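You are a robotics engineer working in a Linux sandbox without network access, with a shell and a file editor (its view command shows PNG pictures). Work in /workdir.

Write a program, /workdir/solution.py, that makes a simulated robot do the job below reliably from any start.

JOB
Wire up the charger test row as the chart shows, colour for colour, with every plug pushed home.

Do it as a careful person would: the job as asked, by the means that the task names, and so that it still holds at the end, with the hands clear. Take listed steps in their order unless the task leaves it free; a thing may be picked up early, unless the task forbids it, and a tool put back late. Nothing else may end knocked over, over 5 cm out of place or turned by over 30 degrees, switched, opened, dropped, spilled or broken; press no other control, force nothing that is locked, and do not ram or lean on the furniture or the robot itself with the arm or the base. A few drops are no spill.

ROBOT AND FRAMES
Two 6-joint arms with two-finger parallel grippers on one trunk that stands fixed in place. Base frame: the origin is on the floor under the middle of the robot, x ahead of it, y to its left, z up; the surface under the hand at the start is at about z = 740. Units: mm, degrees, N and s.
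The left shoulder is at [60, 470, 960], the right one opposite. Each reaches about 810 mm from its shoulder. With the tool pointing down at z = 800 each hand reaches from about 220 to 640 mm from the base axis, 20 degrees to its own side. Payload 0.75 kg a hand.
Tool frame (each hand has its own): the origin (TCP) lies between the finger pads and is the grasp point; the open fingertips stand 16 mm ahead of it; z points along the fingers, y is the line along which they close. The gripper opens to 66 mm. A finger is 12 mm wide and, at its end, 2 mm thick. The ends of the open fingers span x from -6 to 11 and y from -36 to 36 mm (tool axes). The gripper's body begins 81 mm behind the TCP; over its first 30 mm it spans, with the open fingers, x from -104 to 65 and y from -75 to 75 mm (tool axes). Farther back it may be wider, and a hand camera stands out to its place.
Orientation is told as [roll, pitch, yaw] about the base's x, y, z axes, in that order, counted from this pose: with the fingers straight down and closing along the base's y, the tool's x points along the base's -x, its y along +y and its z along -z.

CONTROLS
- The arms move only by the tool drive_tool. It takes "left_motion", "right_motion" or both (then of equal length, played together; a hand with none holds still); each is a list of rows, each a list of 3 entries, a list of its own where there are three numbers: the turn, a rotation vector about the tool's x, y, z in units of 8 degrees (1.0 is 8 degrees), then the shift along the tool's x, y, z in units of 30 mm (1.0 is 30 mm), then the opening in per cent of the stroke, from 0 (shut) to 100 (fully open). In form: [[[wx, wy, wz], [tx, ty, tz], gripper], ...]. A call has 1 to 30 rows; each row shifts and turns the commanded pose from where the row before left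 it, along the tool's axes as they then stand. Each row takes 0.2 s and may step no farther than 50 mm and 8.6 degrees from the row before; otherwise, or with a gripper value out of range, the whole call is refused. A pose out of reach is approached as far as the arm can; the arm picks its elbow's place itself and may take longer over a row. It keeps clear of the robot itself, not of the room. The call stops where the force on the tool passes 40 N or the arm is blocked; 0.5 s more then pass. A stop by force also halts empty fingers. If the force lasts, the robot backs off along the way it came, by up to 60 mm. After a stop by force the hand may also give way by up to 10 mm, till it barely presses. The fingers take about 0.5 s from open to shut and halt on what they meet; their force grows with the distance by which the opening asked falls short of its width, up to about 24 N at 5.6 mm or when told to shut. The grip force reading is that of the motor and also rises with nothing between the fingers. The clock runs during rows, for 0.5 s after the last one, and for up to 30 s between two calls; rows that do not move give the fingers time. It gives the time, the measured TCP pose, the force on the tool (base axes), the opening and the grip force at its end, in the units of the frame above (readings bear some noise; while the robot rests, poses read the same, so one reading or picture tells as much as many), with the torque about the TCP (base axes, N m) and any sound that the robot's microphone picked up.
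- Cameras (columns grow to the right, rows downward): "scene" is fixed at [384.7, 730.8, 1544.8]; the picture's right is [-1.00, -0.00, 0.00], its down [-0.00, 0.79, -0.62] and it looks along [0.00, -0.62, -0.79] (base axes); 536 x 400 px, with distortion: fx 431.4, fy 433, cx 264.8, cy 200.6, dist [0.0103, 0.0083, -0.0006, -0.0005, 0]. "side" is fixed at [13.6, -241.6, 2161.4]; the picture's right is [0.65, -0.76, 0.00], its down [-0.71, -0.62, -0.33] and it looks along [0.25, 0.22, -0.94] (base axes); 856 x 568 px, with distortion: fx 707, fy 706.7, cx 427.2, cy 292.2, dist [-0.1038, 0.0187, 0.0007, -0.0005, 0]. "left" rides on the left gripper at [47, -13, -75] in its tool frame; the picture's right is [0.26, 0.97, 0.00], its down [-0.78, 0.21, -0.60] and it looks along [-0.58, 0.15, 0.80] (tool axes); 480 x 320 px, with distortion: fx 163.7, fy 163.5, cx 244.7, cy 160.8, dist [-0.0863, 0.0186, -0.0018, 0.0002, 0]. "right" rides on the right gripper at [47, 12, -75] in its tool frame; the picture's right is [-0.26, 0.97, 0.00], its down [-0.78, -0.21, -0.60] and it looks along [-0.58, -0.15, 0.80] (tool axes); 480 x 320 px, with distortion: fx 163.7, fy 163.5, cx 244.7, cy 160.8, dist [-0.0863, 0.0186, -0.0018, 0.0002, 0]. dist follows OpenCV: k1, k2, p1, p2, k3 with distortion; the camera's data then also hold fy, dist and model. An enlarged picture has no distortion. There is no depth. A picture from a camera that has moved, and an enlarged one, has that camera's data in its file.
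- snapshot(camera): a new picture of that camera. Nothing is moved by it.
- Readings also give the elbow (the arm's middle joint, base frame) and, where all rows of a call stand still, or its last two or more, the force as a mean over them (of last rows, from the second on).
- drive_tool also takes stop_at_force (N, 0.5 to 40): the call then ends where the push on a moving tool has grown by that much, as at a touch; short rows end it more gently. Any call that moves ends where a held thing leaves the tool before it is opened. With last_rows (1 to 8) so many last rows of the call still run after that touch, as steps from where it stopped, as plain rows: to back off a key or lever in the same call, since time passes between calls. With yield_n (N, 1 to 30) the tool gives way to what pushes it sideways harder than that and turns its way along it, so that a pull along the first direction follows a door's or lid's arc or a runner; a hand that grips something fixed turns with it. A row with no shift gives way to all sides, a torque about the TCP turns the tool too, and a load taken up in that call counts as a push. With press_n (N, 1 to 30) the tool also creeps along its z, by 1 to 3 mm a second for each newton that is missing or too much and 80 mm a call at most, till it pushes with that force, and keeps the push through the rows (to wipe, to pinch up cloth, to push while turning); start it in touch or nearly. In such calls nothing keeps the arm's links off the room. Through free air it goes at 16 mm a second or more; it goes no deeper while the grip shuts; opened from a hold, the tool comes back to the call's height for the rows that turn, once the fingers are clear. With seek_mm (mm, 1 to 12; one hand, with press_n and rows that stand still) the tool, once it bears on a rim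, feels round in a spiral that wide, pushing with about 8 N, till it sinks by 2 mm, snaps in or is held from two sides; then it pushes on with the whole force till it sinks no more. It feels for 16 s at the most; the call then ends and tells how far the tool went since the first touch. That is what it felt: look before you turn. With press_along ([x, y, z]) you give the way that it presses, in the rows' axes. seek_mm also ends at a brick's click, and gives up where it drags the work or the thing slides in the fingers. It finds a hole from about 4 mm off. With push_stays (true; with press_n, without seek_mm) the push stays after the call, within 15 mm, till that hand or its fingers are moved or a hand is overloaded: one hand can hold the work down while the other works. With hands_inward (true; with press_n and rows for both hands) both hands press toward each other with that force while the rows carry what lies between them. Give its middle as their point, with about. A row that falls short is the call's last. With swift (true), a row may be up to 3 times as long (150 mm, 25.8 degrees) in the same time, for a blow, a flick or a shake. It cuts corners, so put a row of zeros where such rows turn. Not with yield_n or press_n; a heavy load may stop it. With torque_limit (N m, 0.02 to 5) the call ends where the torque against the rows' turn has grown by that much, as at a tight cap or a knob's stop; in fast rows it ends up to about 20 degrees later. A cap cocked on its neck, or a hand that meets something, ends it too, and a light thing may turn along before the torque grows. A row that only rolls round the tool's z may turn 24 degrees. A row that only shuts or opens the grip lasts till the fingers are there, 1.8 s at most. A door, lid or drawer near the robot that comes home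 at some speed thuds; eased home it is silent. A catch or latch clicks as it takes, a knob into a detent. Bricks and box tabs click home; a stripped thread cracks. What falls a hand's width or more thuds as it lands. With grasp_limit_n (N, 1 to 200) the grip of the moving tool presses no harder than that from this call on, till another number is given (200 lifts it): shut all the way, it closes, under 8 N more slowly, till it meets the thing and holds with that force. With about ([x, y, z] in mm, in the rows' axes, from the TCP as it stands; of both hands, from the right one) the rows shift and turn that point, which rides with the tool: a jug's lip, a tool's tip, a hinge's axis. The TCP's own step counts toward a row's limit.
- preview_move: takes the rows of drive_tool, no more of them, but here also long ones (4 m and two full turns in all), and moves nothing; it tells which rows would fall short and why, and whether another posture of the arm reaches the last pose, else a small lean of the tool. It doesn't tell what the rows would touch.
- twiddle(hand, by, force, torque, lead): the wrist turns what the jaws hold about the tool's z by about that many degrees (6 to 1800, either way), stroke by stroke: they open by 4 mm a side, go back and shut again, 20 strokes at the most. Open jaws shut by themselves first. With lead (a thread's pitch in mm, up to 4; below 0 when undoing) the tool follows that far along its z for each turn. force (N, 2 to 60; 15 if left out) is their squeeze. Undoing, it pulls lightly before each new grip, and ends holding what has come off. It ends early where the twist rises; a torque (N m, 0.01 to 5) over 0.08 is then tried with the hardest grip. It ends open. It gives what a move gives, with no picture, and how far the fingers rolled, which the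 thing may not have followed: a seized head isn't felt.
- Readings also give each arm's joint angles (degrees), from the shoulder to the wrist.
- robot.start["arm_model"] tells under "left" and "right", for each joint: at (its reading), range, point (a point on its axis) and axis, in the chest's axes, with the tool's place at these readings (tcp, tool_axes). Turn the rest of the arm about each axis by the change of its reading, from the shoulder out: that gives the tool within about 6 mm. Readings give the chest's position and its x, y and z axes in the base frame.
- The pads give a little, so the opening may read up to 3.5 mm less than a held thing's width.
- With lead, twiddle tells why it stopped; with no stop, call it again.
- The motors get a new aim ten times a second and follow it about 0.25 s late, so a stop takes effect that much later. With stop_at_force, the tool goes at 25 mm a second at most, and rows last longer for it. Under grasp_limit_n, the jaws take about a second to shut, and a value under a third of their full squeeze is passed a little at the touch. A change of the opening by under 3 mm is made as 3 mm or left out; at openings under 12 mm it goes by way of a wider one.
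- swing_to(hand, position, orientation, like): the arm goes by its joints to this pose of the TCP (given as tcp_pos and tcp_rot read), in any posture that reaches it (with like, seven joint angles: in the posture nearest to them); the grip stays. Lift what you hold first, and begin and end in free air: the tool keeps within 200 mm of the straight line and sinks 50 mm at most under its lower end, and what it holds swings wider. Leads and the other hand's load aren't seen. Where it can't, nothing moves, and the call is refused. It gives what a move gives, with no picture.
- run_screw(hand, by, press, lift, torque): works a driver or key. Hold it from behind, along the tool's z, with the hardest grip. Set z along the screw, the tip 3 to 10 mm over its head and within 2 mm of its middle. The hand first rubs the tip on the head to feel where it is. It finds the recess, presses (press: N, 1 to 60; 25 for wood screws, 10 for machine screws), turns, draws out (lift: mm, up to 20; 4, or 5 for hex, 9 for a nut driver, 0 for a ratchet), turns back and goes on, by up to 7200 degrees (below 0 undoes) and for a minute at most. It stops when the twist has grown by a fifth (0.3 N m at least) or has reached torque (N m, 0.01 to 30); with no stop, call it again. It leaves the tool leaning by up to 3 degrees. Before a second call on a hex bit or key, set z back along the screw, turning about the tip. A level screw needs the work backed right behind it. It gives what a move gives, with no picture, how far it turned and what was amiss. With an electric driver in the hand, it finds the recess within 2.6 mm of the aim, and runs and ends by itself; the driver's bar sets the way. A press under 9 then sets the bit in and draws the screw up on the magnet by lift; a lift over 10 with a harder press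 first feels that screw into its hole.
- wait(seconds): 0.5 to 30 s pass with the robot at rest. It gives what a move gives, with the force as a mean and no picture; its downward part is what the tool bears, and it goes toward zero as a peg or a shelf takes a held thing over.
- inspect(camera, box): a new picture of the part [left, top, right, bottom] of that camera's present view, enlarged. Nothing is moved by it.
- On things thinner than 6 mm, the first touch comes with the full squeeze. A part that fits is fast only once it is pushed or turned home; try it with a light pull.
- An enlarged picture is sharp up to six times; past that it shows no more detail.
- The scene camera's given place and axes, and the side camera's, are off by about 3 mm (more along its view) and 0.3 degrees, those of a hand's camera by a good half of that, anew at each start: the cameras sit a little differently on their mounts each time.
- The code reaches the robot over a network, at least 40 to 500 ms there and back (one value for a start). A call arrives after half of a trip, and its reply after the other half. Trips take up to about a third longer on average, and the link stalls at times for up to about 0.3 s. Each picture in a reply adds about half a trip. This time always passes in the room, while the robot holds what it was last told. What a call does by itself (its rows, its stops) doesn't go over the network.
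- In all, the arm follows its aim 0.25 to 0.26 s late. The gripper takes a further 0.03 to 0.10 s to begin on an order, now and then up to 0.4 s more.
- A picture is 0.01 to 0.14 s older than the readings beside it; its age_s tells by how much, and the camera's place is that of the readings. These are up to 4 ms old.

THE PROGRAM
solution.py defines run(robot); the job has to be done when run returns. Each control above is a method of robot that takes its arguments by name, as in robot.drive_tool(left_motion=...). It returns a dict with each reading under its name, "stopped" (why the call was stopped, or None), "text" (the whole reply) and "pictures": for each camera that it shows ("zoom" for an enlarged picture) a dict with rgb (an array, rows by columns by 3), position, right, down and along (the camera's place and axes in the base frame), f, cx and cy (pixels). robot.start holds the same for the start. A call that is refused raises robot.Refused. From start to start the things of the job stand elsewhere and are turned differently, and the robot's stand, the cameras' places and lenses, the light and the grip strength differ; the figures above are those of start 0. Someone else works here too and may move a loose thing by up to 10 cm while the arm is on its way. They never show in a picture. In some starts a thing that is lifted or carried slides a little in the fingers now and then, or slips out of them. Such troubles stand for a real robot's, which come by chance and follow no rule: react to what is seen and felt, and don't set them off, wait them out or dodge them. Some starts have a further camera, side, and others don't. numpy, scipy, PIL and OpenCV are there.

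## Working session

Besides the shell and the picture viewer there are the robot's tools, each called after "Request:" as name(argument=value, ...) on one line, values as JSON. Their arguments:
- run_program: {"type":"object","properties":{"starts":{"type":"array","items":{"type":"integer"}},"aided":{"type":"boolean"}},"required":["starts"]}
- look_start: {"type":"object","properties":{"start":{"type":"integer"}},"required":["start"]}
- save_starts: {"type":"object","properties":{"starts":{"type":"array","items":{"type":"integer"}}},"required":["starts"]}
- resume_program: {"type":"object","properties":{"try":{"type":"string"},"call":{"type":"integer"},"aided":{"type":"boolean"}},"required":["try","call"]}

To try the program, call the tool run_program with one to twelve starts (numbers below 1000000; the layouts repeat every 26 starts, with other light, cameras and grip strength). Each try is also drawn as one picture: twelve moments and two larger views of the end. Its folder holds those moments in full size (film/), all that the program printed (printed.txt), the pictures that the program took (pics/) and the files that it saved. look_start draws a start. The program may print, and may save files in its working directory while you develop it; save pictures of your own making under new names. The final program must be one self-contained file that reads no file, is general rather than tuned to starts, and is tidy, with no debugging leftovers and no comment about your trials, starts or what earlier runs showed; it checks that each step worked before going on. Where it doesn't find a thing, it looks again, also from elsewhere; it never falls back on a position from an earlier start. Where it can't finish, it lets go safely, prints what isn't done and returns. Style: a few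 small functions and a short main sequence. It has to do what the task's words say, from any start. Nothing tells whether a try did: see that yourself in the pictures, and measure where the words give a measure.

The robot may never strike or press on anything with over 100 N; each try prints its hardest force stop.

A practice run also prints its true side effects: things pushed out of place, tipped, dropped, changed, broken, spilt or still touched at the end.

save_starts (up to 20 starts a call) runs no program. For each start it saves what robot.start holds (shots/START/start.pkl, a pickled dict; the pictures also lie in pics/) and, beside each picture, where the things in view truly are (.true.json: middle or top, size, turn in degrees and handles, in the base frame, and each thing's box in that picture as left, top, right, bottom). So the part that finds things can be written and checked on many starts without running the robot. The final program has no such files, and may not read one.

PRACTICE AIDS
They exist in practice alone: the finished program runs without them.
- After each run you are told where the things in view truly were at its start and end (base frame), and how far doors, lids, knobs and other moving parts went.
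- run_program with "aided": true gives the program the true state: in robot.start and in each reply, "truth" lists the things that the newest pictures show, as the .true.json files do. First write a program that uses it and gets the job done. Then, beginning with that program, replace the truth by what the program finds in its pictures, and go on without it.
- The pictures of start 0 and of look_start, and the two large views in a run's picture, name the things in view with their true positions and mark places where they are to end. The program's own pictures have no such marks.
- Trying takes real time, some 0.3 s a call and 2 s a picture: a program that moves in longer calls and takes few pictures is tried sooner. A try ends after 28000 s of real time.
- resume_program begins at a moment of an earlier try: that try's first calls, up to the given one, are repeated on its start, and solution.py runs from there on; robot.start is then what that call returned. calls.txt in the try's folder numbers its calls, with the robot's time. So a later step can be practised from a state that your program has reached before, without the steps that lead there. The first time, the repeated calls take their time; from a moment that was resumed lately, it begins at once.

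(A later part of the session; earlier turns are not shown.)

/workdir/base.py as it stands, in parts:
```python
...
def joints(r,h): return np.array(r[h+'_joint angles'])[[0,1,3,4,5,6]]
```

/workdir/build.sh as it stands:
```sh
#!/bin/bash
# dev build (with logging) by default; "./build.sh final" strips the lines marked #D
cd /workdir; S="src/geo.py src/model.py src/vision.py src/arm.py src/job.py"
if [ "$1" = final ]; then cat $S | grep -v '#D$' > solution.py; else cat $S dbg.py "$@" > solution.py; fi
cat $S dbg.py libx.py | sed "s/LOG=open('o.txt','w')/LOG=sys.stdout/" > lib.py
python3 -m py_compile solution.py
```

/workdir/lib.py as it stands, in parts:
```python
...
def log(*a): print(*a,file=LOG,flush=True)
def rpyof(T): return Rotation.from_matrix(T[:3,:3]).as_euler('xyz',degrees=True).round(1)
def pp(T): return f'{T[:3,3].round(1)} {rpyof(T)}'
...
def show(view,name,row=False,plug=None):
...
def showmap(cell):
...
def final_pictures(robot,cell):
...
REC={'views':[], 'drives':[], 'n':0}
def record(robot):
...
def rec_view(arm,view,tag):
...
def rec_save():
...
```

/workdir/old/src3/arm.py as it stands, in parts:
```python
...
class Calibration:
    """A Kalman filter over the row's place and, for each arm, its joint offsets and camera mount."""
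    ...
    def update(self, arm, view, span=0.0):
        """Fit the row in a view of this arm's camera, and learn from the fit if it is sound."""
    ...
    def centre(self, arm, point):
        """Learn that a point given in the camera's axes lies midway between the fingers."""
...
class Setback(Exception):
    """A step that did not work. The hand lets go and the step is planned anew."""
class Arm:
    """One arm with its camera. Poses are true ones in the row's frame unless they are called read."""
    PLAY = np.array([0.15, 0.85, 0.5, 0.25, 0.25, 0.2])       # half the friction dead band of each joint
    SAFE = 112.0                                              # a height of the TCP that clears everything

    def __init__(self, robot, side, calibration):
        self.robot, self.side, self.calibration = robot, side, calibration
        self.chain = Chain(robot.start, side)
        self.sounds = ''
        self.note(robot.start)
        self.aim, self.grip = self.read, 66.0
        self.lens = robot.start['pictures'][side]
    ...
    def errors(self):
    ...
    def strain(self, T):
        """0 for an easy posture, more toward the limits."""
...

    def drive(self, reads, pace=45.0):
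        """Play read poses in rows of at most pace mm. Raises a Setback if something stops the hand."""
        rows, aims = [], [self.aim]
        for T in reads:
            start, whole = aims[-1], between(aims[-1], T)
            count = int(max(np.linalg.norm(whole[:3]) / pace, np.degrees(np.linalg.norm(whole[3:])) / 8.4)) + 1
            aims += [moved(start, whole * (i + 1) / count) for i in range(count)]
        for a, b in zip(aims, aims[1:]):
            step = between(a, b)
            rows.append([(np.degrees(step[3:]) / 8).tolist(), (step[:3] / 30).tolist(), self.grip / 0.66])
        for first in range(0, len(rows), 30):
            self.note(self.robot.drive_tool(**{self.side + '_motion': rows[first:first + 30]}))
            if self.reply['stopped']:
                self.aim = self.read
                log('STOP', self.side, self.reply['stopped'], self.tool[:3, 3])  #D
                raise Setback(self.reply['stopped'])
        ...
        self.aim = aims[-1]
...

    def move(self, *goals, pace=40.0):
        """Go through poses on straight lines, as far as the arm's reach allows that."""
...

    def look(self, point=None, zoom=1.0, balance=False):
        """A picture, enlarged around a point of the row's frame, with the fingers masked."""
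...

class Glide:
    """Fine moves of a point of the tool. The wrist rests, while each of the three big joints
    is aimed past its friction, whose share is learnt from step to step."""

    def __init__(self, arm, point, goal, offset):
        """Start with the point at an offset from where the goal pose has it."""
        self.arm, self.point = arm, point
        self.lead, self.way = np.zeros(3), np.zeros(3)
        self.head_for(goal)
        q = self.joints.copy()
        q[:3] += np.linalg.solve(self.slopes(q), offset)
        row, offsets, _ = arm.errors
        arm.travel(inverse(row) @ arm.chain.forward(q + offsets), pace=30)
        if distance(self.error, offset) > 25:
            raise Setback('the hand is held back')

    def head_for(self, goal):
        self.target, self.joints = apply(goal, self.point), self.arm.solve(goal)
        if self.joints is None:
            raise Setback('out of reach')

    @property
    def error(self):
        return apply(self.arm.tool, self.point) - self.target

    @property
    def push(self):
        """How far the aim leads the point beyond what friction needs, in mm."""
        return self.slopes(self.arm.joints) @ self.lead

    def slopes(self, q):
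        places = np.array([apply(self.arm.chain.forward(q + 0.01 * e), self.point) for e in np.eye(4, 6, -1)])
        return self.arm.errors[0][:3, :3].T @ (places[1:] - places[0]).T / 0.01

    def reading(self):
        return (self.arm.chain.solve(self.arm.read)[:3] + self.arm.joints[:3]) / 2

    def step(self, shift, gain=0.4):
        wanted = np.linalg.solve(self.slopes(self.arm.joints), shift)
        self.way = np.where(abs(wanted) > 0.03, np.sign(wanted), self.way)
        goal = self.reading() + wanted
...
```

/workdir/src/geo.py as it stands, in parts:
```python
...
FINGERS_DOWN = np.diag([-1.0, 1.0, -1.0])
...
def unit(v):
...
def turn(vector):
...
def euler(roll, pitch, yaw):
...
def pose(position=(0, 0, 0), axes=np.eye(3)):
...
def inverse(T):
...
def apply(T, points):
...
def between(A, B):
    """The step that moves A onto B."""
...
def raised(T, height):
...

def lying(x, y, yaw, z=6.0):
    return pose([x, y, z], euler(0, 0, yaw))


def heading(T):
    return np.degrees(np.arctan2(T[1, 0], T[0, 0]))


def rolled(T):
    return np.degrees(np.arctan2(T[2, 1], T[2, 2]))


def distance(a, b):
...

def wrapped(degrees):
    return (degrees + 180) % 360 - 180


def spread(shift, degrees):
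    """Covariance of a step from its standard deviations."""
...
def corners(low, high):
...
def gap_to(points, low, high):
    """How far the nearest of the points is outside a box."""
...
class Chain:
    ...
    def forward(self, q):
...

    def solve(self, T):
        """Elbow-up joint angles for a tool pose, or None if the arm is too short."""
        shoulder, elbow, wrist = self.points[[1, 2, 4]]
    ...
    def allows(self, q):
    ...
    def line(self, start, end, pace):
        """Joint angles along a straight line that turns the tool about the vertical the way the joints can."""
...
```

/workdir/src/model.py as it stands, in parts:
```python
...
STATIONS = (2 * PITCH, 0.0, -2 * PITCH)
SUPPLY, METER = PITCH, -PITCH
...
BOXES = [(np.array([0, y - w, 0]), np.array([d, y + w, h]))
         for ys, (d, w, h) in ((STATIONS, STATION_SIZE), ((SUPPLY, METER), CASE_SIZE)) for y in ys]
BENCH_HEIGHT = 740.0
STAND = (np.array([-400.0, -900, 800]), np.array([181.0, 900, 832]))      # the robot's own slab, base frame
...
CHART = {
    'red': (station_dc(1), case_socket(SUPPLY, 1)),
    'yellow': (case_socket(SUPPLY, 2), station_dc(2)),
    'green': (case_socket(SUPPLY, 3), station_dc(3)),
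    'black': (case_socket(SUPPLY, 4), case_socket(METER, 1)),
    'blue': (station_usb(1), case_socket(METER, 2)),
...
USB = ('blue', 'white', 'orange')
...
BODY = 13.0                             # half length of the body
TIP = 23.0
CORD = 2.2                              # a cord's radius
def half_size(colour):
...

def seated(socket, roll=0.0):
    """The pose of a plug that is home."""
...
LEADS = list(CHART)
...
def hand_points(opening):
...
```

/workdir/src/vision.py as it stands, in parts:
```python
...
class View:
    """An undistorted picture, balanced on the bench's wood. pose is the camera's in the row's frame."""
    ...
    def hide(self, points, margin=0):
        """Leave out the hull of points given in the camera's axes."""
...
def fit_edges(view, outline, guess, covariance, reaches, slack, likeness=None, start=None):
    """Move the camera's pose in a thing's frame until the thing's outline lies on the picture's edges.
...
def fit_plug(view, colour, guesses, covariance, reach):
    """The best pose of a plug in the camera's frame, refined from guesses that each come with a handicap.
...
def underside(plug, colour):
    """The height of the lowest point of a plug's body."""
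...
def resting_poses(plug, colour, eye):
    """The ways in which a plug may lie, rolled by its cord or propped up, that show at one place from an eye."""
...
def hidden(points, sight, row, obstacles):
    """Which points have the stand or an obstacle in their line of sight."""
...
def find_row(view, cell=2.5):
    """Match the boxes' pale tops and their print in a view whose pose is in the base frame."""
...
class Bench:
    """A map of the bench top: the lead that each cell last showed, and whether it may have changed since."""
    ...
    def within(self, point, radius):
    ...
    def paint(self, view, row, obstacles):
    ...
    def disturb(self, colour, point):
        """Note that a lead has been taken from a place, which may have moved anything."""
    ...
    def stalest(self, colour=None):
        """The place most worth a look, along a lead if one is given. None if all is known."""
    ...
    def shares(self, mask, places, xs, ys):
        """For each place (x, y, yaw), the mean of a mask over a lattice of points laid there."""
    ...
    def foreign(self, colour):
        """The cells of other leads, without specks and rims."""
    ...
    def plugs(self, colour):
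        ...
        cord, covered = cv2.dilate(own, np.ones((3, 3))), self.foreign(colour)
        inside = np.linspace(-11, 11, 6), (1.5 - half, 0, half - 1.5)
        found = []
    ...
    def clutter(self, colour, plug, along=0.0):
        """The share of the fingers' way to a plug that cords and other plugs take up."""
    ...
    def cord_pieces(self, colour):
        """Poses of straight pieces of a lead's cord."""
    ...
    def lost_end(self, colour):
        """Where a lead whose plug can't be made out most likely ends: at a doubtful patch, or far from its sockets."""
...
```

View /tmp/m.png

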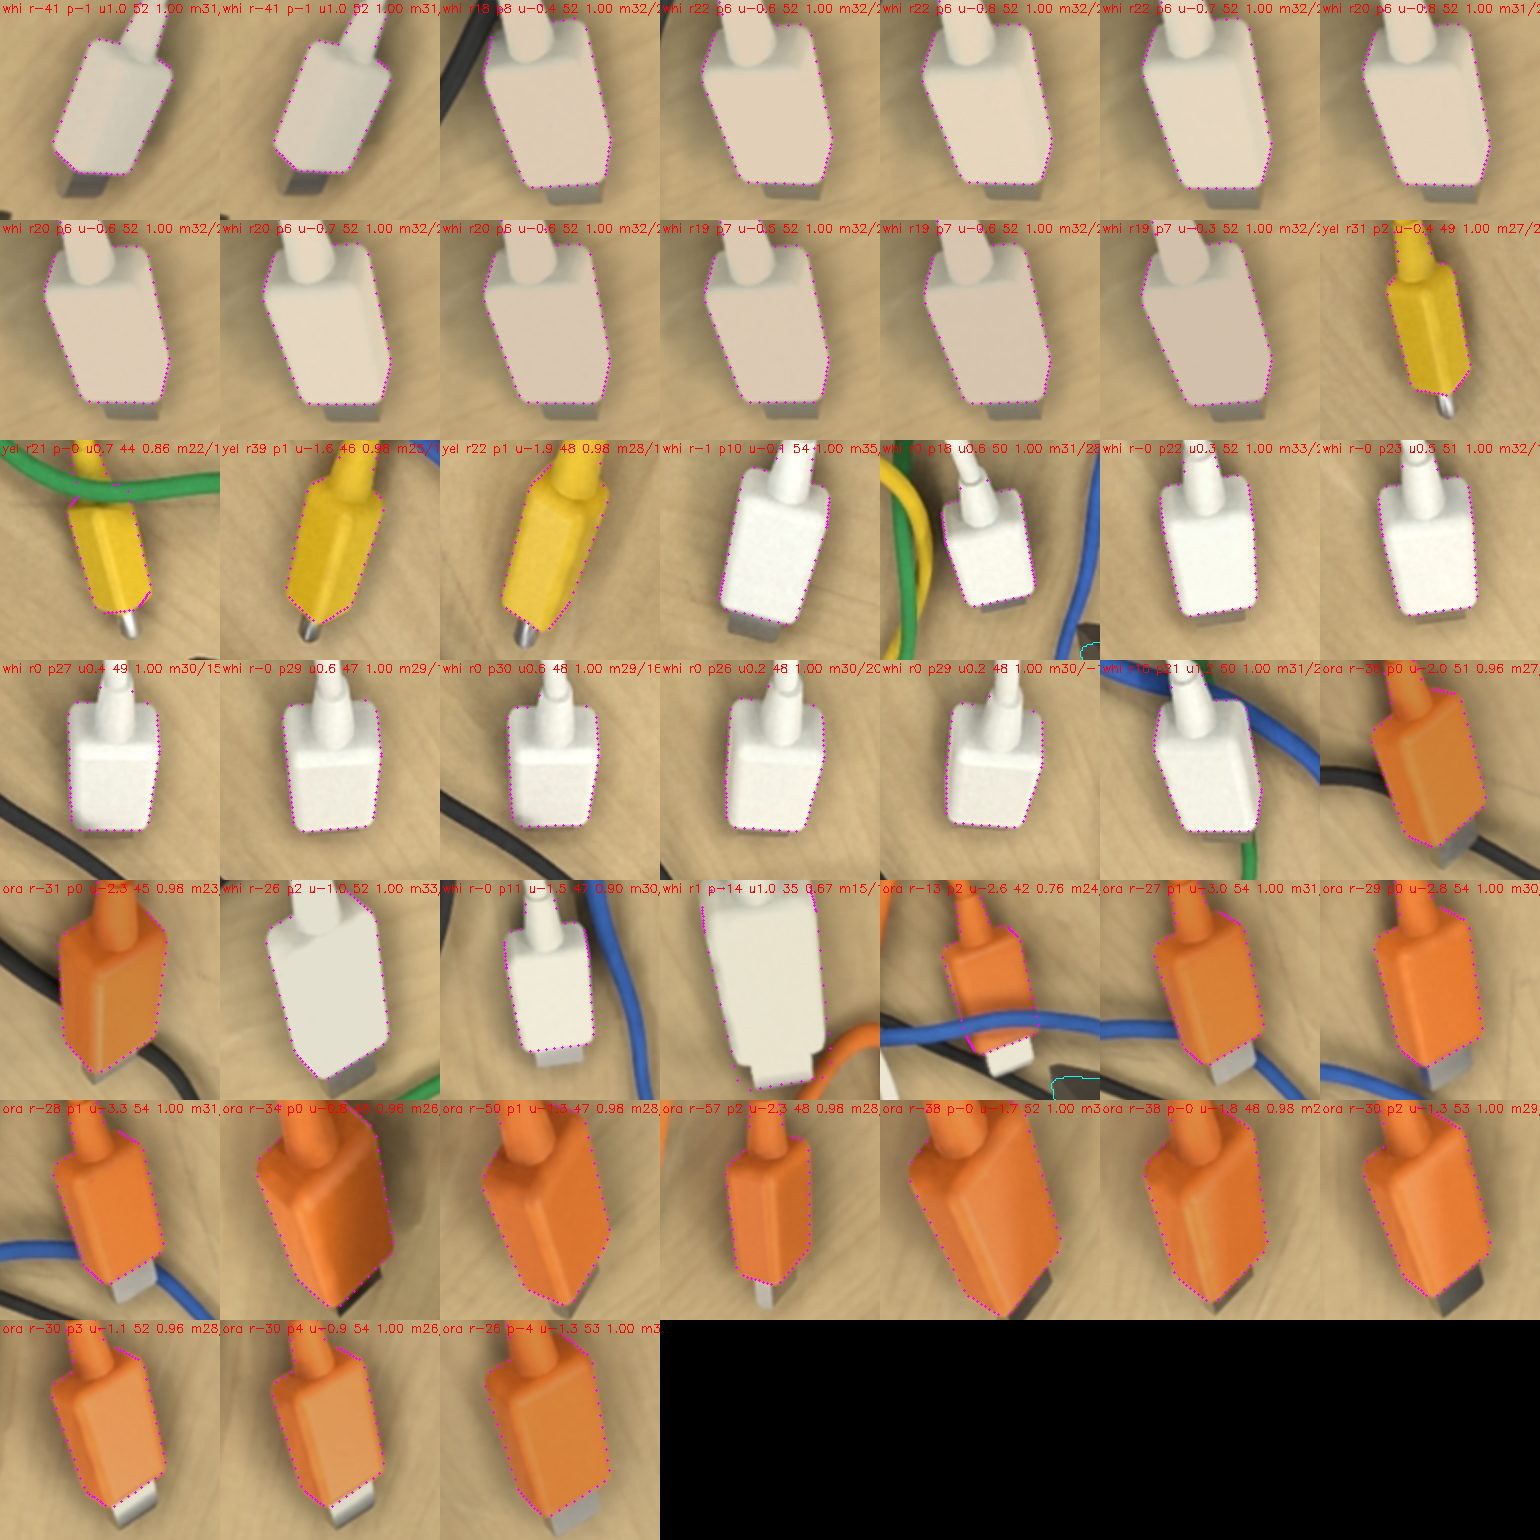

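```bash
cd /workdir && python3 - <<'E'
s=open('src/geo.py').read()
s=s.replace('''def lying(x, y, yaw, z=6.0):
    return pose([x, y, z], euler(0, 0, yaw))
''','''def lying(x, y, yaw, z=6.0):
    return pose([x, y, z], euler(0, 0, yaw))


def rolled(T, degrees):
    return T @ pose(axes=euler(degrees, 0, 0))
''')
s=s.replace('''def rolled(T):
    return np.degrees(np.arctan2(T[2, 1], T[2, 2]))
''','''def roll_of(T):
    return np.degrees(np.arctan2(T[2, 1], T[2, 2]))
''')
s=s.replace('''def wrapped(degrees):
    return (degrees + 180) % 360 - 180
''','''def wrapped(degrees, period=360):
    return (degrees + period / 2) % period - period / 2
''')
s=s.replace('''    def solve(self, T):
        """Elbow-up''','''    def slopes(self, q, point):
        """How a point of the tool moves with each joint, in mm a degree."""
        places = np.array([apply(self.forward(q + 0.01 * e), point) for e in np.eye(7, 6, -1)])
        return (places[1:] - places[0]).T / 0.01

    def shifted(self, q, shift, point=(0, 0, 0)):
        """Joint angles that shift a point of the tool while the wrist rests."""
        goal, q = apply(self.forward(q), point) + shift, q.copy()
        for _ in range(4):
            q[:3] += np.clip(np.linalg.solve(self.slopes(q, point)[:, :3], goal - apply(self.forward(q), point)), -12, 12)
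            q[2] = max(q[2], 18)
        return q

    def solve(self, T):
        """Elbow-up''')
open('src/geo.py','w').write(s)

s=open('src/model.py').read()
s=s.replace('''def seated(socket, roll=0.0):''','''def period(colour):
    """The roll after which a plug looks the same."""
    return 180 if colour in USB else 90


def lead_length(colour):
    return distance(*CHART[colour]) + 195


def seated(socket, roll=0.0):''')
open('src/model.py','w').write(s)

s=open('src/vision.py').read()
s=s.replace("inside = np.linspace(-11, 11, 6), (1.5 - half, 0, half - 1.5)","inside = np.linspace(-11, 11, 6), np.array([-1, 0, 1]) * (half / 3 + 2.5)")
open('src/vision.py','w').write(s)

s=open('src/arm.py').read()
s=s.replace('''    SAFE = 112.0 ''','''    STIFFNESS = np.array([3.4, 3.8, 5.0, 2.0, 2.0, 2.0])      # N m a degree
    SAFE = 112.0 ''')
s=s.replace("def drive(self, reads, pace=45.0):","def drive(self, reads, pace=45.0, **options):")
s=s.replace("rows[first:first + 30]}))","rows[first:first + 30]}, **options))")
a=s.index("    def move(self, *goals"); b=s.index("    def look(self")
s=s[:a]+'''    def move(self, *postures, pace=40.0):
        """Go through joint angles on straight lines, as far as the arm's reach allows that."""
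        qs = [self.chain.solve(self.aim)]
        for q in postures:
            qs += self.chain.line(qs[-1], q, pace)
        self.drive([self.chain.forward(q) for q in qs[1:] + qs[-1:]])
        read = self.chain.solve(self.read)
        self.aim = self.chain.forward(read + np.clip(qs[-1] - read, -1.3 * self.PLAY, 1.3 * self.PLAY))

    def shifted(self, q, shift):
        """The posture that shifts the tool from another: without a turn where the arm can do that."""
        shift = self.errors[0][:3, :3] @ shift
        straight = self.chain.solve(pose(shift) @ self.chain.forward(q))
        sound = straight is not None and self.chain.allows(straight) and abs(straight - q).max() < 45
        return straight if sound else self.chain.shifted(q, shift)

    def shift(self, *shifts, pace=15.0):
        """Go through shifts that all count from where the tool is."""
        self.move(*(self.shifted(self.chain.solve(self.read), shift) for shift in shifts), pace=pace)

    def posture(self, T):
        q = self.solve(T)
        if q is None:
            raise Setback('out of reach')
        return q

    def above(self, q):
        return self.shifted(q, max(0, self.SAFE + BENCH_HEIGHT - self.chain.forward(q)[2, 3]) * Z)

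    def travel(self, q, pace=40.0):
        """Go to a posture, over the top unless it is close by."""
        goal = self.chain.forward(q)
        if distance(self.read[:2, 3], goal[:2, 3]) < 25 and np.linalg.norm(between(self.read, goal)[3:]) < 0.5:
            self.move(q, pace=pace / 2)
        else:
            self.move(self.above(self.chain.solve(self.read)), self.above(q), q, pace=pace)

    def set_grip(self, opening, force=200):
        self.grip = float(opening)
        self.drive([self.aim] * 4, grasp_limit_n=force)

'''+s[b:]
a=s.index("class Glide")
s=s[:a]+'''class Glide:
    """Fine moves of a point of the tool. The wrist rests, while each of the three big joints
    is aimed past its friction, whose share is learnt from step to step."""

    def __init__(self, arm, point, goal, offset):
        """Start with the point at an offset from where the goal pose has it."""
        self.arm, self.point = arm, point
        self.lead, self.way = np.zeros(3), np.zeros(3)
        self.head_for(goal)
        arm.travel(arm.chain.shifted(self.joints, arm.errors[0][:3, :3] @ offset, point), pace=30)
        if distance(self.error, offset) > 25:
            raise Setback('the hand is held back')

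    def head_for(self, goal):
        self.target, self.joints = apply(goal, self.point), self.arm.posture(goal)

    @property
    def error(self):
        return apply(self.arm.tool, self.point) - self.target

    @property
    def slopes(self):
        return self.arm.errors[0][:3, :3].T @ self.arm.chain.slopes(self.arm.joints, self.point)

    @property
    def push(self):
        """How far the aim leads the point beyond what friction needs, in mm."""
        return self.slopes[:, :3] @ self.lead

    def reading(self):
        return (self.arm.chain.solve(self.arm.read)[:3] + self.arm.joints[:3]) / 2

    def aim_at(self, goal, pace, bend=0.0):
        aim = np.r_[goal + self.lead + self.way * Arm.PLAY[:3], self.joints[3:]] + bend
        self.arm.drive([self.arm.chain.forward(aim)], pace)

    def step(self, shift, gain=0.4):
        wanted = np.linalg.solve(self.slopes[:, :3], shift)
        self.way = np.where(abs(wanted) > 0.03, np.sign(wanted), self.way)
        goal = self.reading() + wanted
        self.aim_at(goal, max(1.5, np.linalg.norm(shift) / 2))
        self.lead = np.clip(self.lead + gain * (goal - self.reading()), -4, 4)

    def press(self, force, pace=10.0):
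        """Bend every joint so far that the point, which must bear on something, pushes with a force in N."""
        self.way = np.sign(np.linalg.solve(self.slopes[:, :3], force))
        self.aim_at(self.reading(), pace, np.degrees(force @ self.slopes) / 1000 / Arm.STIFFNESS)
        log('    p', force, self.error, self.arm.force, self.arm.opening, self.arm.sounds)  #D
'''
open('src/arm.py','w').write(s)
E
cat > src/job.py <<'E'


# ---------------------------------------------------------------- planning

MOST_TRIES = 16                                     # for one socket
Way = namedtuple('Way', 'cost kind arm tilt held')  # held is the pose of what is taken in the tool's frame
NO_WAY = Way(np.inf, None, None, None, None)


def cheapest(ways):
    return min([NO_WAY, *ways], key=lambda way: way.cost)


def jaws(colour):
    """The opening with which the fingers come down around a plug."""
    return 2 * half_size(colour)[1] + 11


@lru_cache(None)
def hold(tilt, roll=0, along=-1, depth=4.8, yaw=0):
    """A plug's pose in the tool's frame: the hand leans back by tilt and aside by roll,
    and its fingertips reach depth below the plug's axis."""
    axes = euler(roll, 0, 0) @ euler(0, -tilt, yaw) @ FINGERS_DOWN
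    lowest = (corners((-6.2, -12, 16.3), (6.2, 12, 16.3)) @ axes.T)[:, 2].min()
    return inverse(pose(along * X - axes[:, 2] * (lowest + depth) / axes[2, 2], axes))


def unrolled(plug):
    return rolled(plug, -roll_of(plug))


def twist(held, period=180):
    """How far the pads are rolled about a held plug's axis from lying flat on its sides."""
    return wrapped(np.degrees(np.arctan2(held[1, 2], held[1, 1])), period)


def pinched(held):
    """A held plug's pose once the pads have centred it and set its axis parallel to themselves."""
    ahead = unit(held[:3, 0] * [1, 0, 1])
    return pose(held[:3, 3] * [1, 0, 1], turn(np.cross(held[:3, 0], ahead)) @ held[:3, :3])


class Cell:
    """The robot and what is known of its workplace."""

    def __init__(self, robot, row):
        self.calibration = Calibration(row)
        self.arms = [Arm(robot, side, self.calibration) for side in ('left', 'right')]
        self.bench = Bench(row)
        self.wired = set()
        self.tries = Counter()
        self.active = self.lead = None

    @property
    def row(self):
        return self.arms[0].errors[0]

    @property
    def obstacles(self):
        return BOXES + [(socket - np.array([42, 9, 7]), socket + np.array([0, 9, 7])) for socket in self.wired]

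    def open_sockets(self, colour):
        return [socket for socket in CHART[colour] if socket not in self.wired]

    def slack(self, colour, points):
        """How much of a lead is left over when it runs from its wired end to points."""
        ends = [np.linalg.norm(points[..., :2] - (end - 45 * X)[:2], axis=-1) for end in set(CHART[colour]) & self.wired]
        return lead_length(colour) - 45 - ends[0] if ends else np.full(points.shape[:-1], 1000.0)

    def room(self, T, opening):
        """The gap between the fixed things and the hand at a pose or on its way down to it."""
        points = apply(T, hand_points(opening))
        low = points[points[:, 2] < 100]
        near = low[low[:, 0] > -60]
        return min(apply(self.row, low)[:, 0].min(initial=np.inf) - STAND[1][0],
                   points[hand_points(opening)[:, 2] < -10, 2].min() - 4,
                   *(gap_to(near, *box) for box in self.obstacles))

    def effort(self, arm, T, opening, margin=4.0):
        """The cost of bringing a hand down to a pose: infinite if it can't get there."""
        cost = arm.strain(T) + 0.3 * arm.strain(raised(T, 70))
        room = self.room(T, opening) if cost < np.inf else 0
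        return cost + max(0, margin + 4 - room) / 6 if room > margin else np.inf

    def park(self, arm):
        side = 1 if arm.side == 'left' else -1
        arm.travel(arm.posture(inverse(self.row) @ pose([330, side * 440, BENCH_HEIGHT + 240], FINGERS_DOWN)))

    def use(self, arm):
        """Give one arm the room over the bench."""
        if self.active not in (None, arm):
            self.park(self.active)
        self.active = arm
        return arm

    def note(self, view):
        self.bench.paint(view, self.row, self.obstacles)


def best_roll(cell, arm, held, colour, socket):
    """Cost and roll of the easiest way to push a held plug into its socket."""
    width, upright = 2 * half_size(colour)[1], -twist(held)
    return min((cell.effort(arm, seated(socket, roll) @ inverse(held), width + 4, margin=0.5) + abs(roll - upright) / 30, roll)
               for roll in ([0] if colour in USB else upright + np.array([0, -12, 12, -24, 24])))


def insertions(cell, colour, socket):
    """The hands and holds with which a socket can be served, if not far worse than the best."""
    ways = [Way(best_roll(cell, arm, hold(tilt), colour, socket)[0] + abs(tilt - 33) / 25, 'insert', arm, tilt, hold(tilt))
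            for arm in cell.arms for tilt in range(20, 51, 5)]
    return [way for way in ways if way.cost < cheapest(ways).cost + 1.2]


def direct_way(cell, colour, plug, ways):
    """The easiest of these ways for a plug as it lies. A rolled one is taken high up, with the hand rolled half as far."""
    roll, options = roll_of(plug), []
    for way, lean in product(ways, {0, int(np.clip(roll / 2, -24, 24)) * (abs(roll) > 8)} if abs(roll) < 62 else ()):
        held = hold(way.tilt, lean, depth=2.5 + abs(lean) / 5) if abs(roll) > 8 else way.held
        effort = cell.effort(way.arm, unrolled(plug) @ inverse(held), jaws(colour))
        if effort < 2.5 and abs(roll - lean) < 40:
            options.append(way._replace(cost=way.cost + 0.5 * effort + abs(roll - lean) / 20, held=held))
    return cheapest(options)


def staging_way(cell, colour, plug):
    """The easiest grasp of any kind. Among other leads the fingertips stay above their cords."""
    along = min((-1, -7, 6), key=lambda along: cell.bench.clutter(colour, plug, along) + abs(along + 1) / 150)
    depth = 2.0 if cell.bench.clutter(colour, plug, along) > 0.03 else 4.8
    ways, best = [], wrapped(roll_of(plug), 90) / 2
    for arm, tilt, roll, yaw in product(cell.arms, (5, 20, 35), (0, -12, 12, -22, 22), (0, 180)):
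        held = hold(tilt, roll, along, max(depth, min(5.5, abs(roll) / 4)), yaw)
        cost = cell.effort(arm, unrolled(plug) @ inverse(held), jaws(colour))
        ways.append(Way(cost + abs(roll - best) / 15 + yaw / 120 + abs(tilt - 20) / 60, 'stage', arm, tilt, held))
    return cheapest(ways)


def plan(cell, colour, plug, socket):
    way = NO_WAY
    if cell.bench.clutter(colour, plug) < 0.04 + 0.015 * cell.tries[socket] and cell.tries[socket] % 4 != 3:
        way = direct_way(cell, colour, plug, insertions(cell, colour, socket))
    return way if way.kind else staging_way(cell, colour, plug)


def tugging_way(cell, colour, point):
    """A way to pinch a lead's cord near a point, and the piece of cord that it is for."""
    ends = set(CHART[colour]) & cell.wired
    pieces = [(distance(piece[:3, 3], point) / 40 + 15 * cell.bench.clutter(colour, piece), piece)
              for piece in cell.bench.cord_pieces(colour) if all(distance(piece[:3, 3], end) > 110 for end in ends)]
    best = NO_WAY, None
    for cost, piece in sorted(pieces, key=lambda option: option[0]):
        for arm, tilt, roll, yaw in product(cell.arms, (2, 12), (0, -14, 14), (0, 180)) if cost < best[0].cost else ():
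            held = hold(tilt, roll, 0, CORD, yaw)
            total = cost + cell.effort(arm, piece @ inverse(held), 20) + abs(roll) / 10 + tilt / 30
            if total < best[0].cost:
                best = Way(total, 'tug', arm, tilt, held), piece
    return best


def tug_shift(cell, way, colour, piece, end):
    """The level shift of a pinched piece of cord that best draws the lead's end out to the open middle of the bench."""
    start, options = piece[:3, 3], [(np.inf, np.zeros(3))]
    trail, middle = distance(start, end), np.array([-160, np.mean(CHART[colour], axis=0)[1], 0])
    for length, angle in product((50, 90, 130), range(0, 360, 20)):
        shift = length * euler(0, 0, angle) @ X
        drawn = start + shift - unit(start + shift - end) * min(trail, distance(start + shift, end))
        if start[0] + shift[0] < -70 and cell.slack(colour, start + shift) > trail:
            effort = cell.effort(way.arm, pose(shift + 10 * Z) @ piece @ inverse(way.held), 20)
            options.append((np.linalg.norm((drawn - middle) * [1, 0.3, 0]) - 0.2 * distance(drawn, end) + 10 * effort, shift))
    return min(options, key=lambda option: option[0])[1]


def release_pose(spot, held, colour):
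    """The tool's pose that lays a held plug on a spot as flat as the hand can turn it."""
    lean = twist(held, period(colour))
    T = rolled(spot, np.clip(lean, -50, 50) - twist(held)) @ inverse(held)
    lowest = min(apply(T, hand_points(jaws(colour)))[:, 2].min(), underside(T @ held, colour) + 1)
    return raised(T, 2.5 - lowest)


def staging_spot(cell, arm, held, colour, plug, socket):
    """A free place within the lead's reach from which the plug can go straight to its socket."""
    places = np.array(list(product(range(-240, -90, 20), range(-440, 441, 20), range(-90, 91, 30))), float)
    crowd = cell.bench.shares(cell.bench.foreign(colour), places, np.linspace(-24, 28, 14), np.linspace(-30, 30, 16))
    costs = (25 * crowd + np.linalg.norm(places[:, :2] - plug[:2, 3], axis=1) / 200
             + np.linalg.norm(places[:, :2] - socket[:2], axis=1) / 300
             + abs(wrapped(places[:, 2] - heading(plug))) / 120 + abs(places[:, 2]) / 200
             + 100 * (cell.slack(colour, places) < 60) + np.random.default_rng(cell.tries[socket]).random(len(places)) / 4)
    ways = insertions(cell, colour, socket)
    for x, y, yaw in places[np.argsort(costs)[:1500]]:
        spot = lying(x, y, yaw)
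        if cell.effort(arm, release_pose(spot, held, colour), jaws(colour), margin=6) < 2 and all(
                direct_way(cell, colour, lying(x, y, yaw + off), ways).cost < cheapest(ways).cost + 1.2 for off in (-20, 20)):
            return spot
    return lying(np.clip(plug[0, 3], -220, -120), plug[1, 3], heading(plug))


def next_job(cell):
    """The colour, socket and plug (None if it is not on the map) to go on with. A begun lead is finished first,
    else the one nearest to the row goes next, and no plug is shut in under another's socket."""
    loose = {colour: cell.bench.plugs(colour)[:len(cell.open_sockets(colour))] for colour in LEADS if cell.open_sockets(colour)}
    options = []
    for colour, plugs in loose.items():
        sockets = cell.open_sockets(colour)
        choices = [(2.0, socket, None) for socket in sockets if not plugs]
        for plug in plugs:
            is_left = plug[1, 3] > np.mean([other[1, 3] for other in plugs]) if len(plugs) > 1 else plug[1, 0] > 0
            socket = sockets[0 if is_left else -1]
            by_stand = (cell.row @ plug)[0, 3] < STAND[1][0] + 40
            choices.append((10 * cell.bench.clutter(colour, plug) - plug[0, 3] / 60 + 1.5 * by_stand, socket, plug))
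        for cost, socket, plug in choices:
            cost += 5 * any(other[0, 3] > -70 and abs(other[1, 3] - socket[1]) < 90
                            for name in loose if name != colour for other in loose[name])
            cost += 2 * len(sockets) - 3 * (colour == cell.lead) + 1.5 * max(0, cell.tries[socket] - 4)
            options += [(cost, colour, socket, plug)] * (cell.tries[socket] < MOST_TRIES)
    return min(options, key=lambda option: option[0])[1:] if options else None


# ---------------------------------------------------------------- looking

def locate_row(robot):
    """The row's pose in the base frame, from the fixed camera that shows it best."""
    found = []
    for camera in ('scene', 'side'):
        if camera in robot.start['pictures'] and not any(score > 1.0 for score, _ in found):
            height, width = robot.start['pictures'][camera]['rgb'].shape[:2]
            found.append(find_row(View(robot.inspect(camera=camera, box=[0, 0, width, height])['pictures']['zoom'])))
    log('row', [(f[0], pp(f[1])) for f in found])  #D
    return max(found, key=lambda match: match[0])[1]


def calibrate(cell):
    """Show each hand's camera the row from several sides."""
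    for arm in cell.arms:
        cell.park(arm)
    for arm, side in zip(cell.arms, (1, -1)):
        sound = 0
        for x, y, tilt, yaw in ((-110, 280, 5, 0), (-110, 170, 30, -20), (-120, 330, 25, -60), (-130, 220, 20, 50),
                                (-150, 250, 15, 20), (-140, 360, 10, -30), (-160, 140, 25, 0)):
            q = arm.solve(pose([x, side * y, 125], euler(0, -tilt, side * yaw) @ FINGERS_DOWN))
            if sound < 4 and q is not None:
                cell.use(arm).travel(q)
                view = arm.look(balance=True)
                fit = cell.calibration.update(arm, view, span=(7, 3, 2, 2)[sound])
                sound += fit is not None
                log('cal', arm.side, fit and (fit.found, round(fit.share, 2)), arm.errors[1], pp(cell.row))  #D


def overlook(cell, point, zoom, height=290):
    """Look at a point from above, with the hand that gets there more easily, and note what lies there."""
    views = []
    for arm, tilt, aside in product(cell.arms, (5, -10, 20, -25), (0, 0.3, -0.2)):
        sight = np.array([-np.tan(np.radians(tilt + 7)), aside if arm.side == 'left' else -aside, 1])
        camera, axes = point + height * sight, euler(0, -tilt, 0) @ FINGERS_DOWN
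        T = pose(camera - axes @ arm.camera[:3, 3], axes)
        blocked = hidden(point[None] - 12 * X, unit(sight)[None], cell.row, BOXES)[0] or camera[0] > -10
        views.append((arm.strain(T) + 5 * blocked + 3 * abs(aside) + abs(tilt - 5) / 30 + 0.5 * (arm is not cell.active), arm, T))
    _, arm, T = min(views, key=lambda view: view[0])
    cell.bench.stale[cell.bench.within(point, 30)] = False
    cell.use(arm).grip = 66.0
    arm.travel(arm.posture(T))
    view = arm.look(point, zoom, balance=True)
    cell.calibration.update(arm, view)
    cell.note(view)
    rec_view(arm, view, ('survey', point)); log('  look', point, arm.side); show(view, 'survey', row=True)  #D
    return view


def survey(cell, colour=None):
    """Look over the bench: all of it, or until a plug of this colour turns up."""
    while not (colour and cell.bench.plugs(colour)):
        point = cell.bench.stalest(colour)
        if point is None:
            break
        overlook(cell, point, 1.7)


def sight_plug(view, colour, guesses, reach):
    """A lying plug's pose as its outline in a view gives it, or None."""
    guesses = [(inverse(view.pose) @ plug, handicap) for plug, handicap in guesses]
    fit = fit_plug(view, colour, guesses, spread([reach, reach, 2], np.array([2.2, 1.8, 2.2]) * reach), reach)
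    seen = view.pose @ fit.pose
    log('  sight', colour, pp(seen), fit.found, round(fit.share, 2), 'merit', round(fit.merit, 1), 'under', round(underside(seen, colour), 1))  #D
    show(view, 'sight_' + colour, plug=(colour, fit.pose))  #D
    if fit.merit < 10 or fit.share < 0.55:
        return None
    sight = view.pose[:3, 3] - seen[:3, 3]
    seen = pose(sight / sight[2] * max(0, -underside(seen, colour))) @ seen
    return rolled(unrolled(seen), wrapped(roll_of(seen), period(colour)))


def look_closely(cell, way, target, opening):
    """A picture of a place from where the hand will come down on it."""
    arm = cell.use(way.arm)
    arm.grip = opening
    arm.travel(arm.shifted(arm.posture(target @ inverse(way.held)), 75 * Z))
    view = arm.look(target[:3, 3], 2.2, balance=True)
    cell.note(view)
    rec_view(arm, view, ('close', target))  #D
    return view


def examine(cell, way, colour, plug):
    """Look again at a plug that is on the map. Gives its pose, or None if there is none."""
    view = look_closely(cell, way, plug, jaws(colour)) if way.kind else overlook(cell, plug[:3, 3], 3.0)
    near = [other for other in cell.bench.plugs(colour) if distance(other[:3, 3], plug[:3, 3]) < 25]
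    seen = sight_plug(view, colour, resting_poses(near[0] if near else plug, colour, view.pose[:3, 3]), 4)
    if near and seen is None:
        cell.bench.mistaken.append((colour, near[0][:3, 3]))
    return seen


def sight_held(arm, colour, held, slack):
    """A picture of the plug in the fingers, and its pose there: None if it is not as it should be."""
    view = arm.look((arm.tool @ held)[:3, 3] + 8 * X, 4)
    rec_view(arm, view, ('held', colour, held, slack))  #D
    held, guesses = pinched(held), []
    for roll, pitch in product({0, round(twist(held, 90))}, (0, -9, 9, -18, 18)):
        guess = rolled(pose(held[:3, 3], euler(0, pitch, 0) @ held[:3, :3]), roll)
        width = 4 + 2 * (half_size(colour) - 2) @ abs(guess[1, :3])
        guesses.append((inverse(arm.camera) @ guess, abs(pitch) / 8 + abs(width - 1 - arm.opening)))
    fit = fit_plug(view, colour, guesses, spread([slack, 1.5, slack], [2 * slack, 2 * slack, 1]), slack)
    view.hide(apply(fit.pose, corners(-half_size(colour), half_size(colour))), 2)
    log('  held', colour, pp(arm.camera @ fit.pose), fit.found, round(fit.share, 2), 'merit', round(fit.merit, 1), 'open', arm.opening, 'moved', between(held, arm.camera @ fit.pose) * [1, 1, 1, 57, 57, 57])  #D
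    view.plug = (colour, fit.pose)  #D
    return view, arm.camera @ fit.pose if fit.found >= 8 and fit.share > 0.45 else None


def gaps_at(cell, sockets):
    """How far the plugs in neighbouring sockets stand out: infinite where there is none."""
    view = overlook(cell, np.mean(sockets, axis=0) - 22 * X, 2.2, height=200)
    rec_view(cell.active, view, ('check', sockets))  #D
    gaps = []
    for socket in sockets:
        colour = next(colour for colour in LEADS if socket in CHART[colour])
        guesses = [(inverse(view.pose) @ pose(-out * X) @ seated(socket, roll), 0)
                   for out, roll in product((0, 5), (0,) if colour in USB else (0, -30, 30))]
        fit = fit_plug(view, colour, guesses, spread([3, 1, 1], [8, 1.5, 1.5]), 3)
        gaps.append(-BODY - (view.pose @ fit.pose)[0, 3] if fit.found > 12 and fit.share > 0.4 else np.inf)
        log('CHECK', colour, socket, fit.found, round(fit.share, 2), (view.pose @ fit.pose)[:3, 3] - seated(socket)[:3, 3])  #D
    return gaps


# ---------------------------------------------------------------- handling

def lower(glide, give=1.2):
    """Bring a gliding hand down onto its target or onto what is in the way. Gives how far above the target it ends."""
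    free = None
    for _ in range(10):
        error = glide.error
        if error[2] < give and np.hypot(*error[:2]) < 1.5:
            break
        glide.step(-error * [1, 1, min(1, max(3, 0.55 * error[2]) / max(error[2], 1e-6))], gain=0.5)
        log('    l', glide.error, glide.push, glide.arm.force)  #D
        if free is None or glide.error[2] < error[2] - 1.5:
            free = glide.lead, glide.push[2]
        elif glide.push[2] < free[1] - 3.5 or glide.arm.force[2] > 28:
            glide.lead = free[0]
            glide.step(np.zeros(3))
            break
    log('  lowered', glide.error, glide.push)  #D
    return glide.error[2]


def lift(arm, held, colour):
    """Lift a gripped plug. Gives its pose in the tool's frame, and whether that is sure."""
    arm.shift(25 * Z, 55 * Z - 20 * (arm.tool @ held)[:3, 0])
    if arm.opening < 7:
        raise Setback('the fingers are empty')
    view, seen = sight_held(arm, colour, held, 2.5)
    show(view, 'lifted_' + colour, plug=view.plug)  #D
    if seen is None or abs(arm.opening + 1 - 4 - 2 * (half_size(colour) - 2) @ abs(seen[1, :3])) > 1.8:
        return pinched(held), False
    sighted = inverse(arm.camera) @ seen
    arm.calibration.centre(arm, sighted[:3, 3])
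    seen = arm.camera @ sighted
    return rolled(seen, twist(seen) - twist(seen, period(colour))), True


def pick(cell, way, colour, plug):
    """Come down around a plug, take it and lift it."""
    arm = cell.use(way.arm)
    arm.grip = jaws(colour)
    glide = Glide(arm, 10 * Z, unrolled(plug) @ inverse(way.held), 24 * Z)
    seen = sight_plug(arm.look(plug[:3, 3], 3.5), colour, [(plug, 0)], 3)
    if seen is None:
        raise Setback('the plug is not where it was')
    glide.head_for(unrolled(seen) @ inverse(way.held))
    if lower(glide) > 6:
        raise Setback('something is under the fingers')
    arm.set_grip(0)
    cell.bench.disturb(colour, plug[:3, 3])
    return lift(arm, inverse(arm.tool) @ seen, colour)


def is_askew(held, wanted):
    step = between(wanted, held)
    return abs(twist(held)) > 7 or abs(np.degrees(step[4])) > 12 or step[2] < -2.8


def settle(arm, held, wanted, colour, spot):
    """Press a plug that is askew in the fingers flat on the bench under a light grip, and take it firmly again."""
    log('  settle', pp(spot), 'twist', twist(held))  #D
    goal = spot @ inverse(wanted)
    glide = Glide(arm, 10 * Z, raised(goal, max(0, -underside(goal @ held, colour))), 12 * Z)
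    lower(glide)
    arm.set_grip(0, force=4)
    glide.head_for(goal)
    for force in (4, 7, 10, 13):
        glide.press(-force * Z)
        if glide.error[2] < 0:
            break
    arm.set_grip(0)
    tool = arm.tool
    return lift(arm, inverse(tool) @ lying(*(tool @ held)[:2, 3], heading(spot)), colour)


def let_go(arm, opening):
    """Take the strain off the hand, open it and lift it away."""
    arm.drive([arm.read], pace=10)
    arm.set_grip(min(66, opening))
    back = -20 * arm.tool[:3, 2]
    arm.shift(back, back + 45 * Z)


def lay_down(cell, arm, held, colour, spot):
    log('  lay down', pp(spot), 'twist', twist(held))  #D
    lower(Glide(arm, held[:3, 3], release_pose(spot, held, colour), 14 * Z), give=1.5)
    let_go(arm, jaws(colour))
    view = arm.look(spot[:3, 3], 1.6, balance=True)
    cell.note(view)
    show(view, 'laid_' + colour)  #D


def tug(cell, colour, end, point):
    """Draw a lead's end out to the open middle of the bench by its cord, taking that near a point."""
    way, piece = tugging_way(cell, colour, point)
    if way.kind:
        look_closely(cell, way, piece, 20)
        way, piece = tugging_way(cell, colour, piece[:3, 3])
    if not way.kind:
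        raise Setback('no piece of the cord can be reached')
    arm, shift = cell.use(way.arm), tug_shift(cell, way, colour, piece, end)
    log('  tug', colour, pp(piece), way.arm.side, way.cost, 'by', shift)  #D
    arm.grip = 20.0
    lower(Glide(arm, 10 * Z, raised(piece, -2.5) @ inverse(way.held), 24 * Z), give=0)
    arm.set_grip(0)
    log('  opening', arm.opening); show(arm.look(piece[:3, 3], 3), 'pinch')  #D
    cell.bench.disturb(colour, end)
    arm.shift(25 * Z, shift + 25 * Z, shift + 12 * Z)
    let_go(arm, 20)
    overlook(cell, (end + shift) * [1, 1, 0], 1.7)


def feed(glide, roll, advance, gain=0.4):
    """One step toward the socket, on a ramp from below that keeps the socket in the camera's sight."""
    error = glide.error
    error = error + euler(roll, 0, 0) @ Z * np.interp(error[0] + advance, (-16, -5), (5, 0))
    glide.step(np.r_[advance, -error[1:]], gain)
    log('    g', glide.error, glide.push, glide.arm.force, glide.arm.sounds)  #D


def line_up(arm, held, colour, socket, roll, offset):
    """Bring the tip up to the socket, going by a picture of both. Gives the glide and the hold."""
    goal, lean = pose(socket + offset - TIP * X, euler(roll, 0, 0)), roll + twist(held)
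    glide = Glide(arm, apply(held, TIP * X), goal @ inverse(held), euler(lean, 0, 0) @ [-28, 0, -5])
    for _ in range(12):
        feed(glide, lean, 3, gain=0.7)
        if glide.error[0] > -17:
            break
    view, seen = sight_held(arm, colour, held, 1.5)
    if seen is None:
        show(view, 'badheld_' + colour, plug=view.plug)  #D
        raise Setback('the plug has shifted in the fingers')
    fit = fit_edges(view, partial(row_outline, around=socket, radius=9), view.pose, spread(1.2, 0.05), (15, 10, 6, 3, 3), 0.2)
    shift = (fit.pose @ inverse(view.pose)) if fit.found >= 7 else np.eye(4)
    log('  socket', fit.found, round(fit.share, 2), apply(shift, socket) - socket)  #D
    view.pose = fit.pose; show(view, 'socket_' + colour, row=True, plug=view.plug)  #D
    glide.point, glide.target = apply(seen, TIP * X), apply(inverse(shift), socket + offset)
    return glide, seen


def enter(glide, lean):
    """Feed the tip in until it meets resistance. True if that is inside the socket."""
    for _ in range(20):
        depth, off = glide.error[0], np.linalg.norm(glide.error[1:])
        if depth > -1.5 or depth > -3 and off < 0.5:
            break
        feed(glide, lean, 2.2 if depth < -7 else 1.2 if depth < -3 else 0.4)
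    free = glide.lead
    for _ in range(7):
        feed(glide, lean, 1.5)
        if glide.error[0] > 2.5:
            break
    glide.lead = free
    if glide.error[0] > -3:
        glide.press(6 * X)
    log('  entered', glide.error)  #D
    return glide.error[0] > 2.5


def press_home(glide):
    """Push straight on, ever harder. True once the plug is heard to snap in."""
    for force in (12, 16, 20, 24, 28, 32):
        if 'snap' in glide.arm.sounds or not 2 < glide.error[0] < 18:
            break
        try:
            glide.press(force * X, pace=45 if glide.arm.reply['stopped'] else 10)
        except Setback:
            continue
    return 'snap' in glide.arm.sounds


def insert(cell, arm, held, colour, socket):
    """Carry a held plug to its socket and push it home."""
    cost, roll = best_roll(cell, arm, held, colour, socket)
    log('  insert cost', cost, 'roll', roll)  #D
    if cost == np.inf:
        raise Setback('no way to the socket with this hold')
    arm.travel(arm.above(arm.posture(pose(socket - (TIP + 28) * X, euler(roll, 0, 0)) @ inverse(held))), pace=25)
    fit = cell.calibration.update(arm, arm.look())
    log('  cal', fit and (fit.found, round(fit.share, 2)), arm.joints)  #D
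    arm.sounds, offsets = '', [0 * Z, Z, -Z, Y, -Y]
    for _ in range(6):
        glide, seen = line_up(arm, held, colour, socket, roll, offsets[0])
        askew, held = np.degrees(np.linalg.norm(between(held, seen)[3:])), seen
        if askew < 5:
            if enter(glide, roll + twist(held)) and press_home(glide):
                cell.wired.add(socket)
                log('HOME', colour, socket)  #D
                return let_go(arm, jaws(colour) - 2)
            offsets = offsets[1:] + offsets[:1]
        arm.drive([arm.read], pace=10)
        arm.shift(-(12 + max(0, glide.error[0])) * X, pace=4)
    raise Setback('the plug does not go in')


def prepare_spot(cell, way, colour, plug, socket):
    """Look afresh at where the plug is likely to be laid down."""
    for _ in range(3):
        spot = staging_spot(cell, way.arm, way.held, colour, plug, socket)
        if cell.bench.stale[cell.bench.within(spot[:3, 3], 35)].mean() < 0.2:
            break
        overlook(cell, spot[:3, 3], 1.7)


def work_on(cell, colour, socket, plug):
    """Bring a plug one step nearer to being home in its socket."""
    log('JOB', colour, socket, plug is not None and pp(plug), 'try', cell.tries[socket], 't', max(a.reply['time'] for a in cell.arms), 'call', REC['n'])  #D
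    cell.lead = colour
    if plug is None:
        survey(cell, colour)
        if not cell.bench.plugs(colour):
            cell.tries[socket] += 1
            showmap(cell)  #D
            tug(cell, colour, *[cell.bench.lost_end(colour)] * 2)
        return
    plug = examine(cell, plan(cell, colour, plug, socket), colour, plug)
    if plug is None:
        return
    way = plan(cell, colour, plug, socket)
    log('  plan', way.kind, way.arm and way.arm.side, round(way.cost, 2), way.kind and (way.tilt, round(twist(way.held))), 'lies', rpyof(plug)[:2], 'clutter', round(cell.bench.clutter(colour, plug), 3))  #D
    cell.tries[socket] += 1
    if not way.kind:
        return tug(cell, colour, plug[:3, 3], apply(plug, -50 * X))
    if way.kind == 'stage':
        prepare_spot(cell, way, colour, plug, socket)
    held, sure = pick(cell, way, colour, plug)
    try:
        if way.kind == 'insert' and (not sure or is_askew(held, hold(way.tilt))):
            held, sure = settle(way.arm, held, hold(way.tilt), colour, lying(*plug[:2, 3], heading(plug)))
        if way.kind == 'insert' and sure:
            return insert(cell, way.arm, held, colour, socket)
    except Setback as why:
        log('  SETBACK', why)  #D
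        if socket in cell.wired or way.arm.opening < 7:
            raise
    lay_down(cell, way.arm, held, colour, staging_spot(cell, way.arm, held, colour, plug, socket))


def wire_up(cell):
    for _ in range(150):
        job = next_job(cell)
        if job is None:
            break
        try:
            work_on(cell, *job)
        except Setback as why:
            log('  SETBACK outer', why)  #D
            let_go(cell.active, cell.active.opening + 10)
        rec_save()  #D


def check_row(cell):
    for y in (*STATIONS, SUPPLY, METER):
        gaps_at(cell, [socket for ends in CHART.values() for socket in ends if abs(socket[1] - y) < 70])


def run(robot):
    record(robot)  #D
    cell = Cell(robot, locate_row(robot))
    calibrate(cell)
    survey(cell)
    showmap(cell)  #D
    wire_up(cell)
    check_row(cell)
    for arm in cell.arms:
        cell.park(arm)
    log('END', len(cell.wired), {c: cell.open_sockets(c) for c in LEADS if cell.open_sockets(c)}, 'real', time.time() - T0)  #D
    final_pictures(robot, cell); rec_save()  #D
E
./build.sh && cat t1.py | head -30
```

```text
from lib import *
class R: pass
r=R(); r.start=pickle.load(open('shots/11/start.pkl','rb'))
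Vs=load_views('runs/015_start37'); cell=Cell(r,Vs[0].rec['row'])
for V in Vs: cell.note(V)
t=time.time(); j=next_job(cell); print(j[:2],time.time()-t)
for c in LEADS:
    for p in cell.bench.plugs(c):
        t=time.time(); w=plan(cell,c,p,CHART[c][0 if p[1,0]>0 else 1]); t1=time.time(); w2,pc=tugging_way(cell,c,apply(p,-45*X)); print(c,pp(p),w.kind,round(w.cost,1),round(cell.bench.clutter(c,p),2),'tug',pp(pc),round(w2.cost,1),round(t1-t,2),round(time.time()-t1,2))
print(cell.bench.stalest(),cell.bench.stalest('blue'),cell.bench.lost_end('blue'))
```

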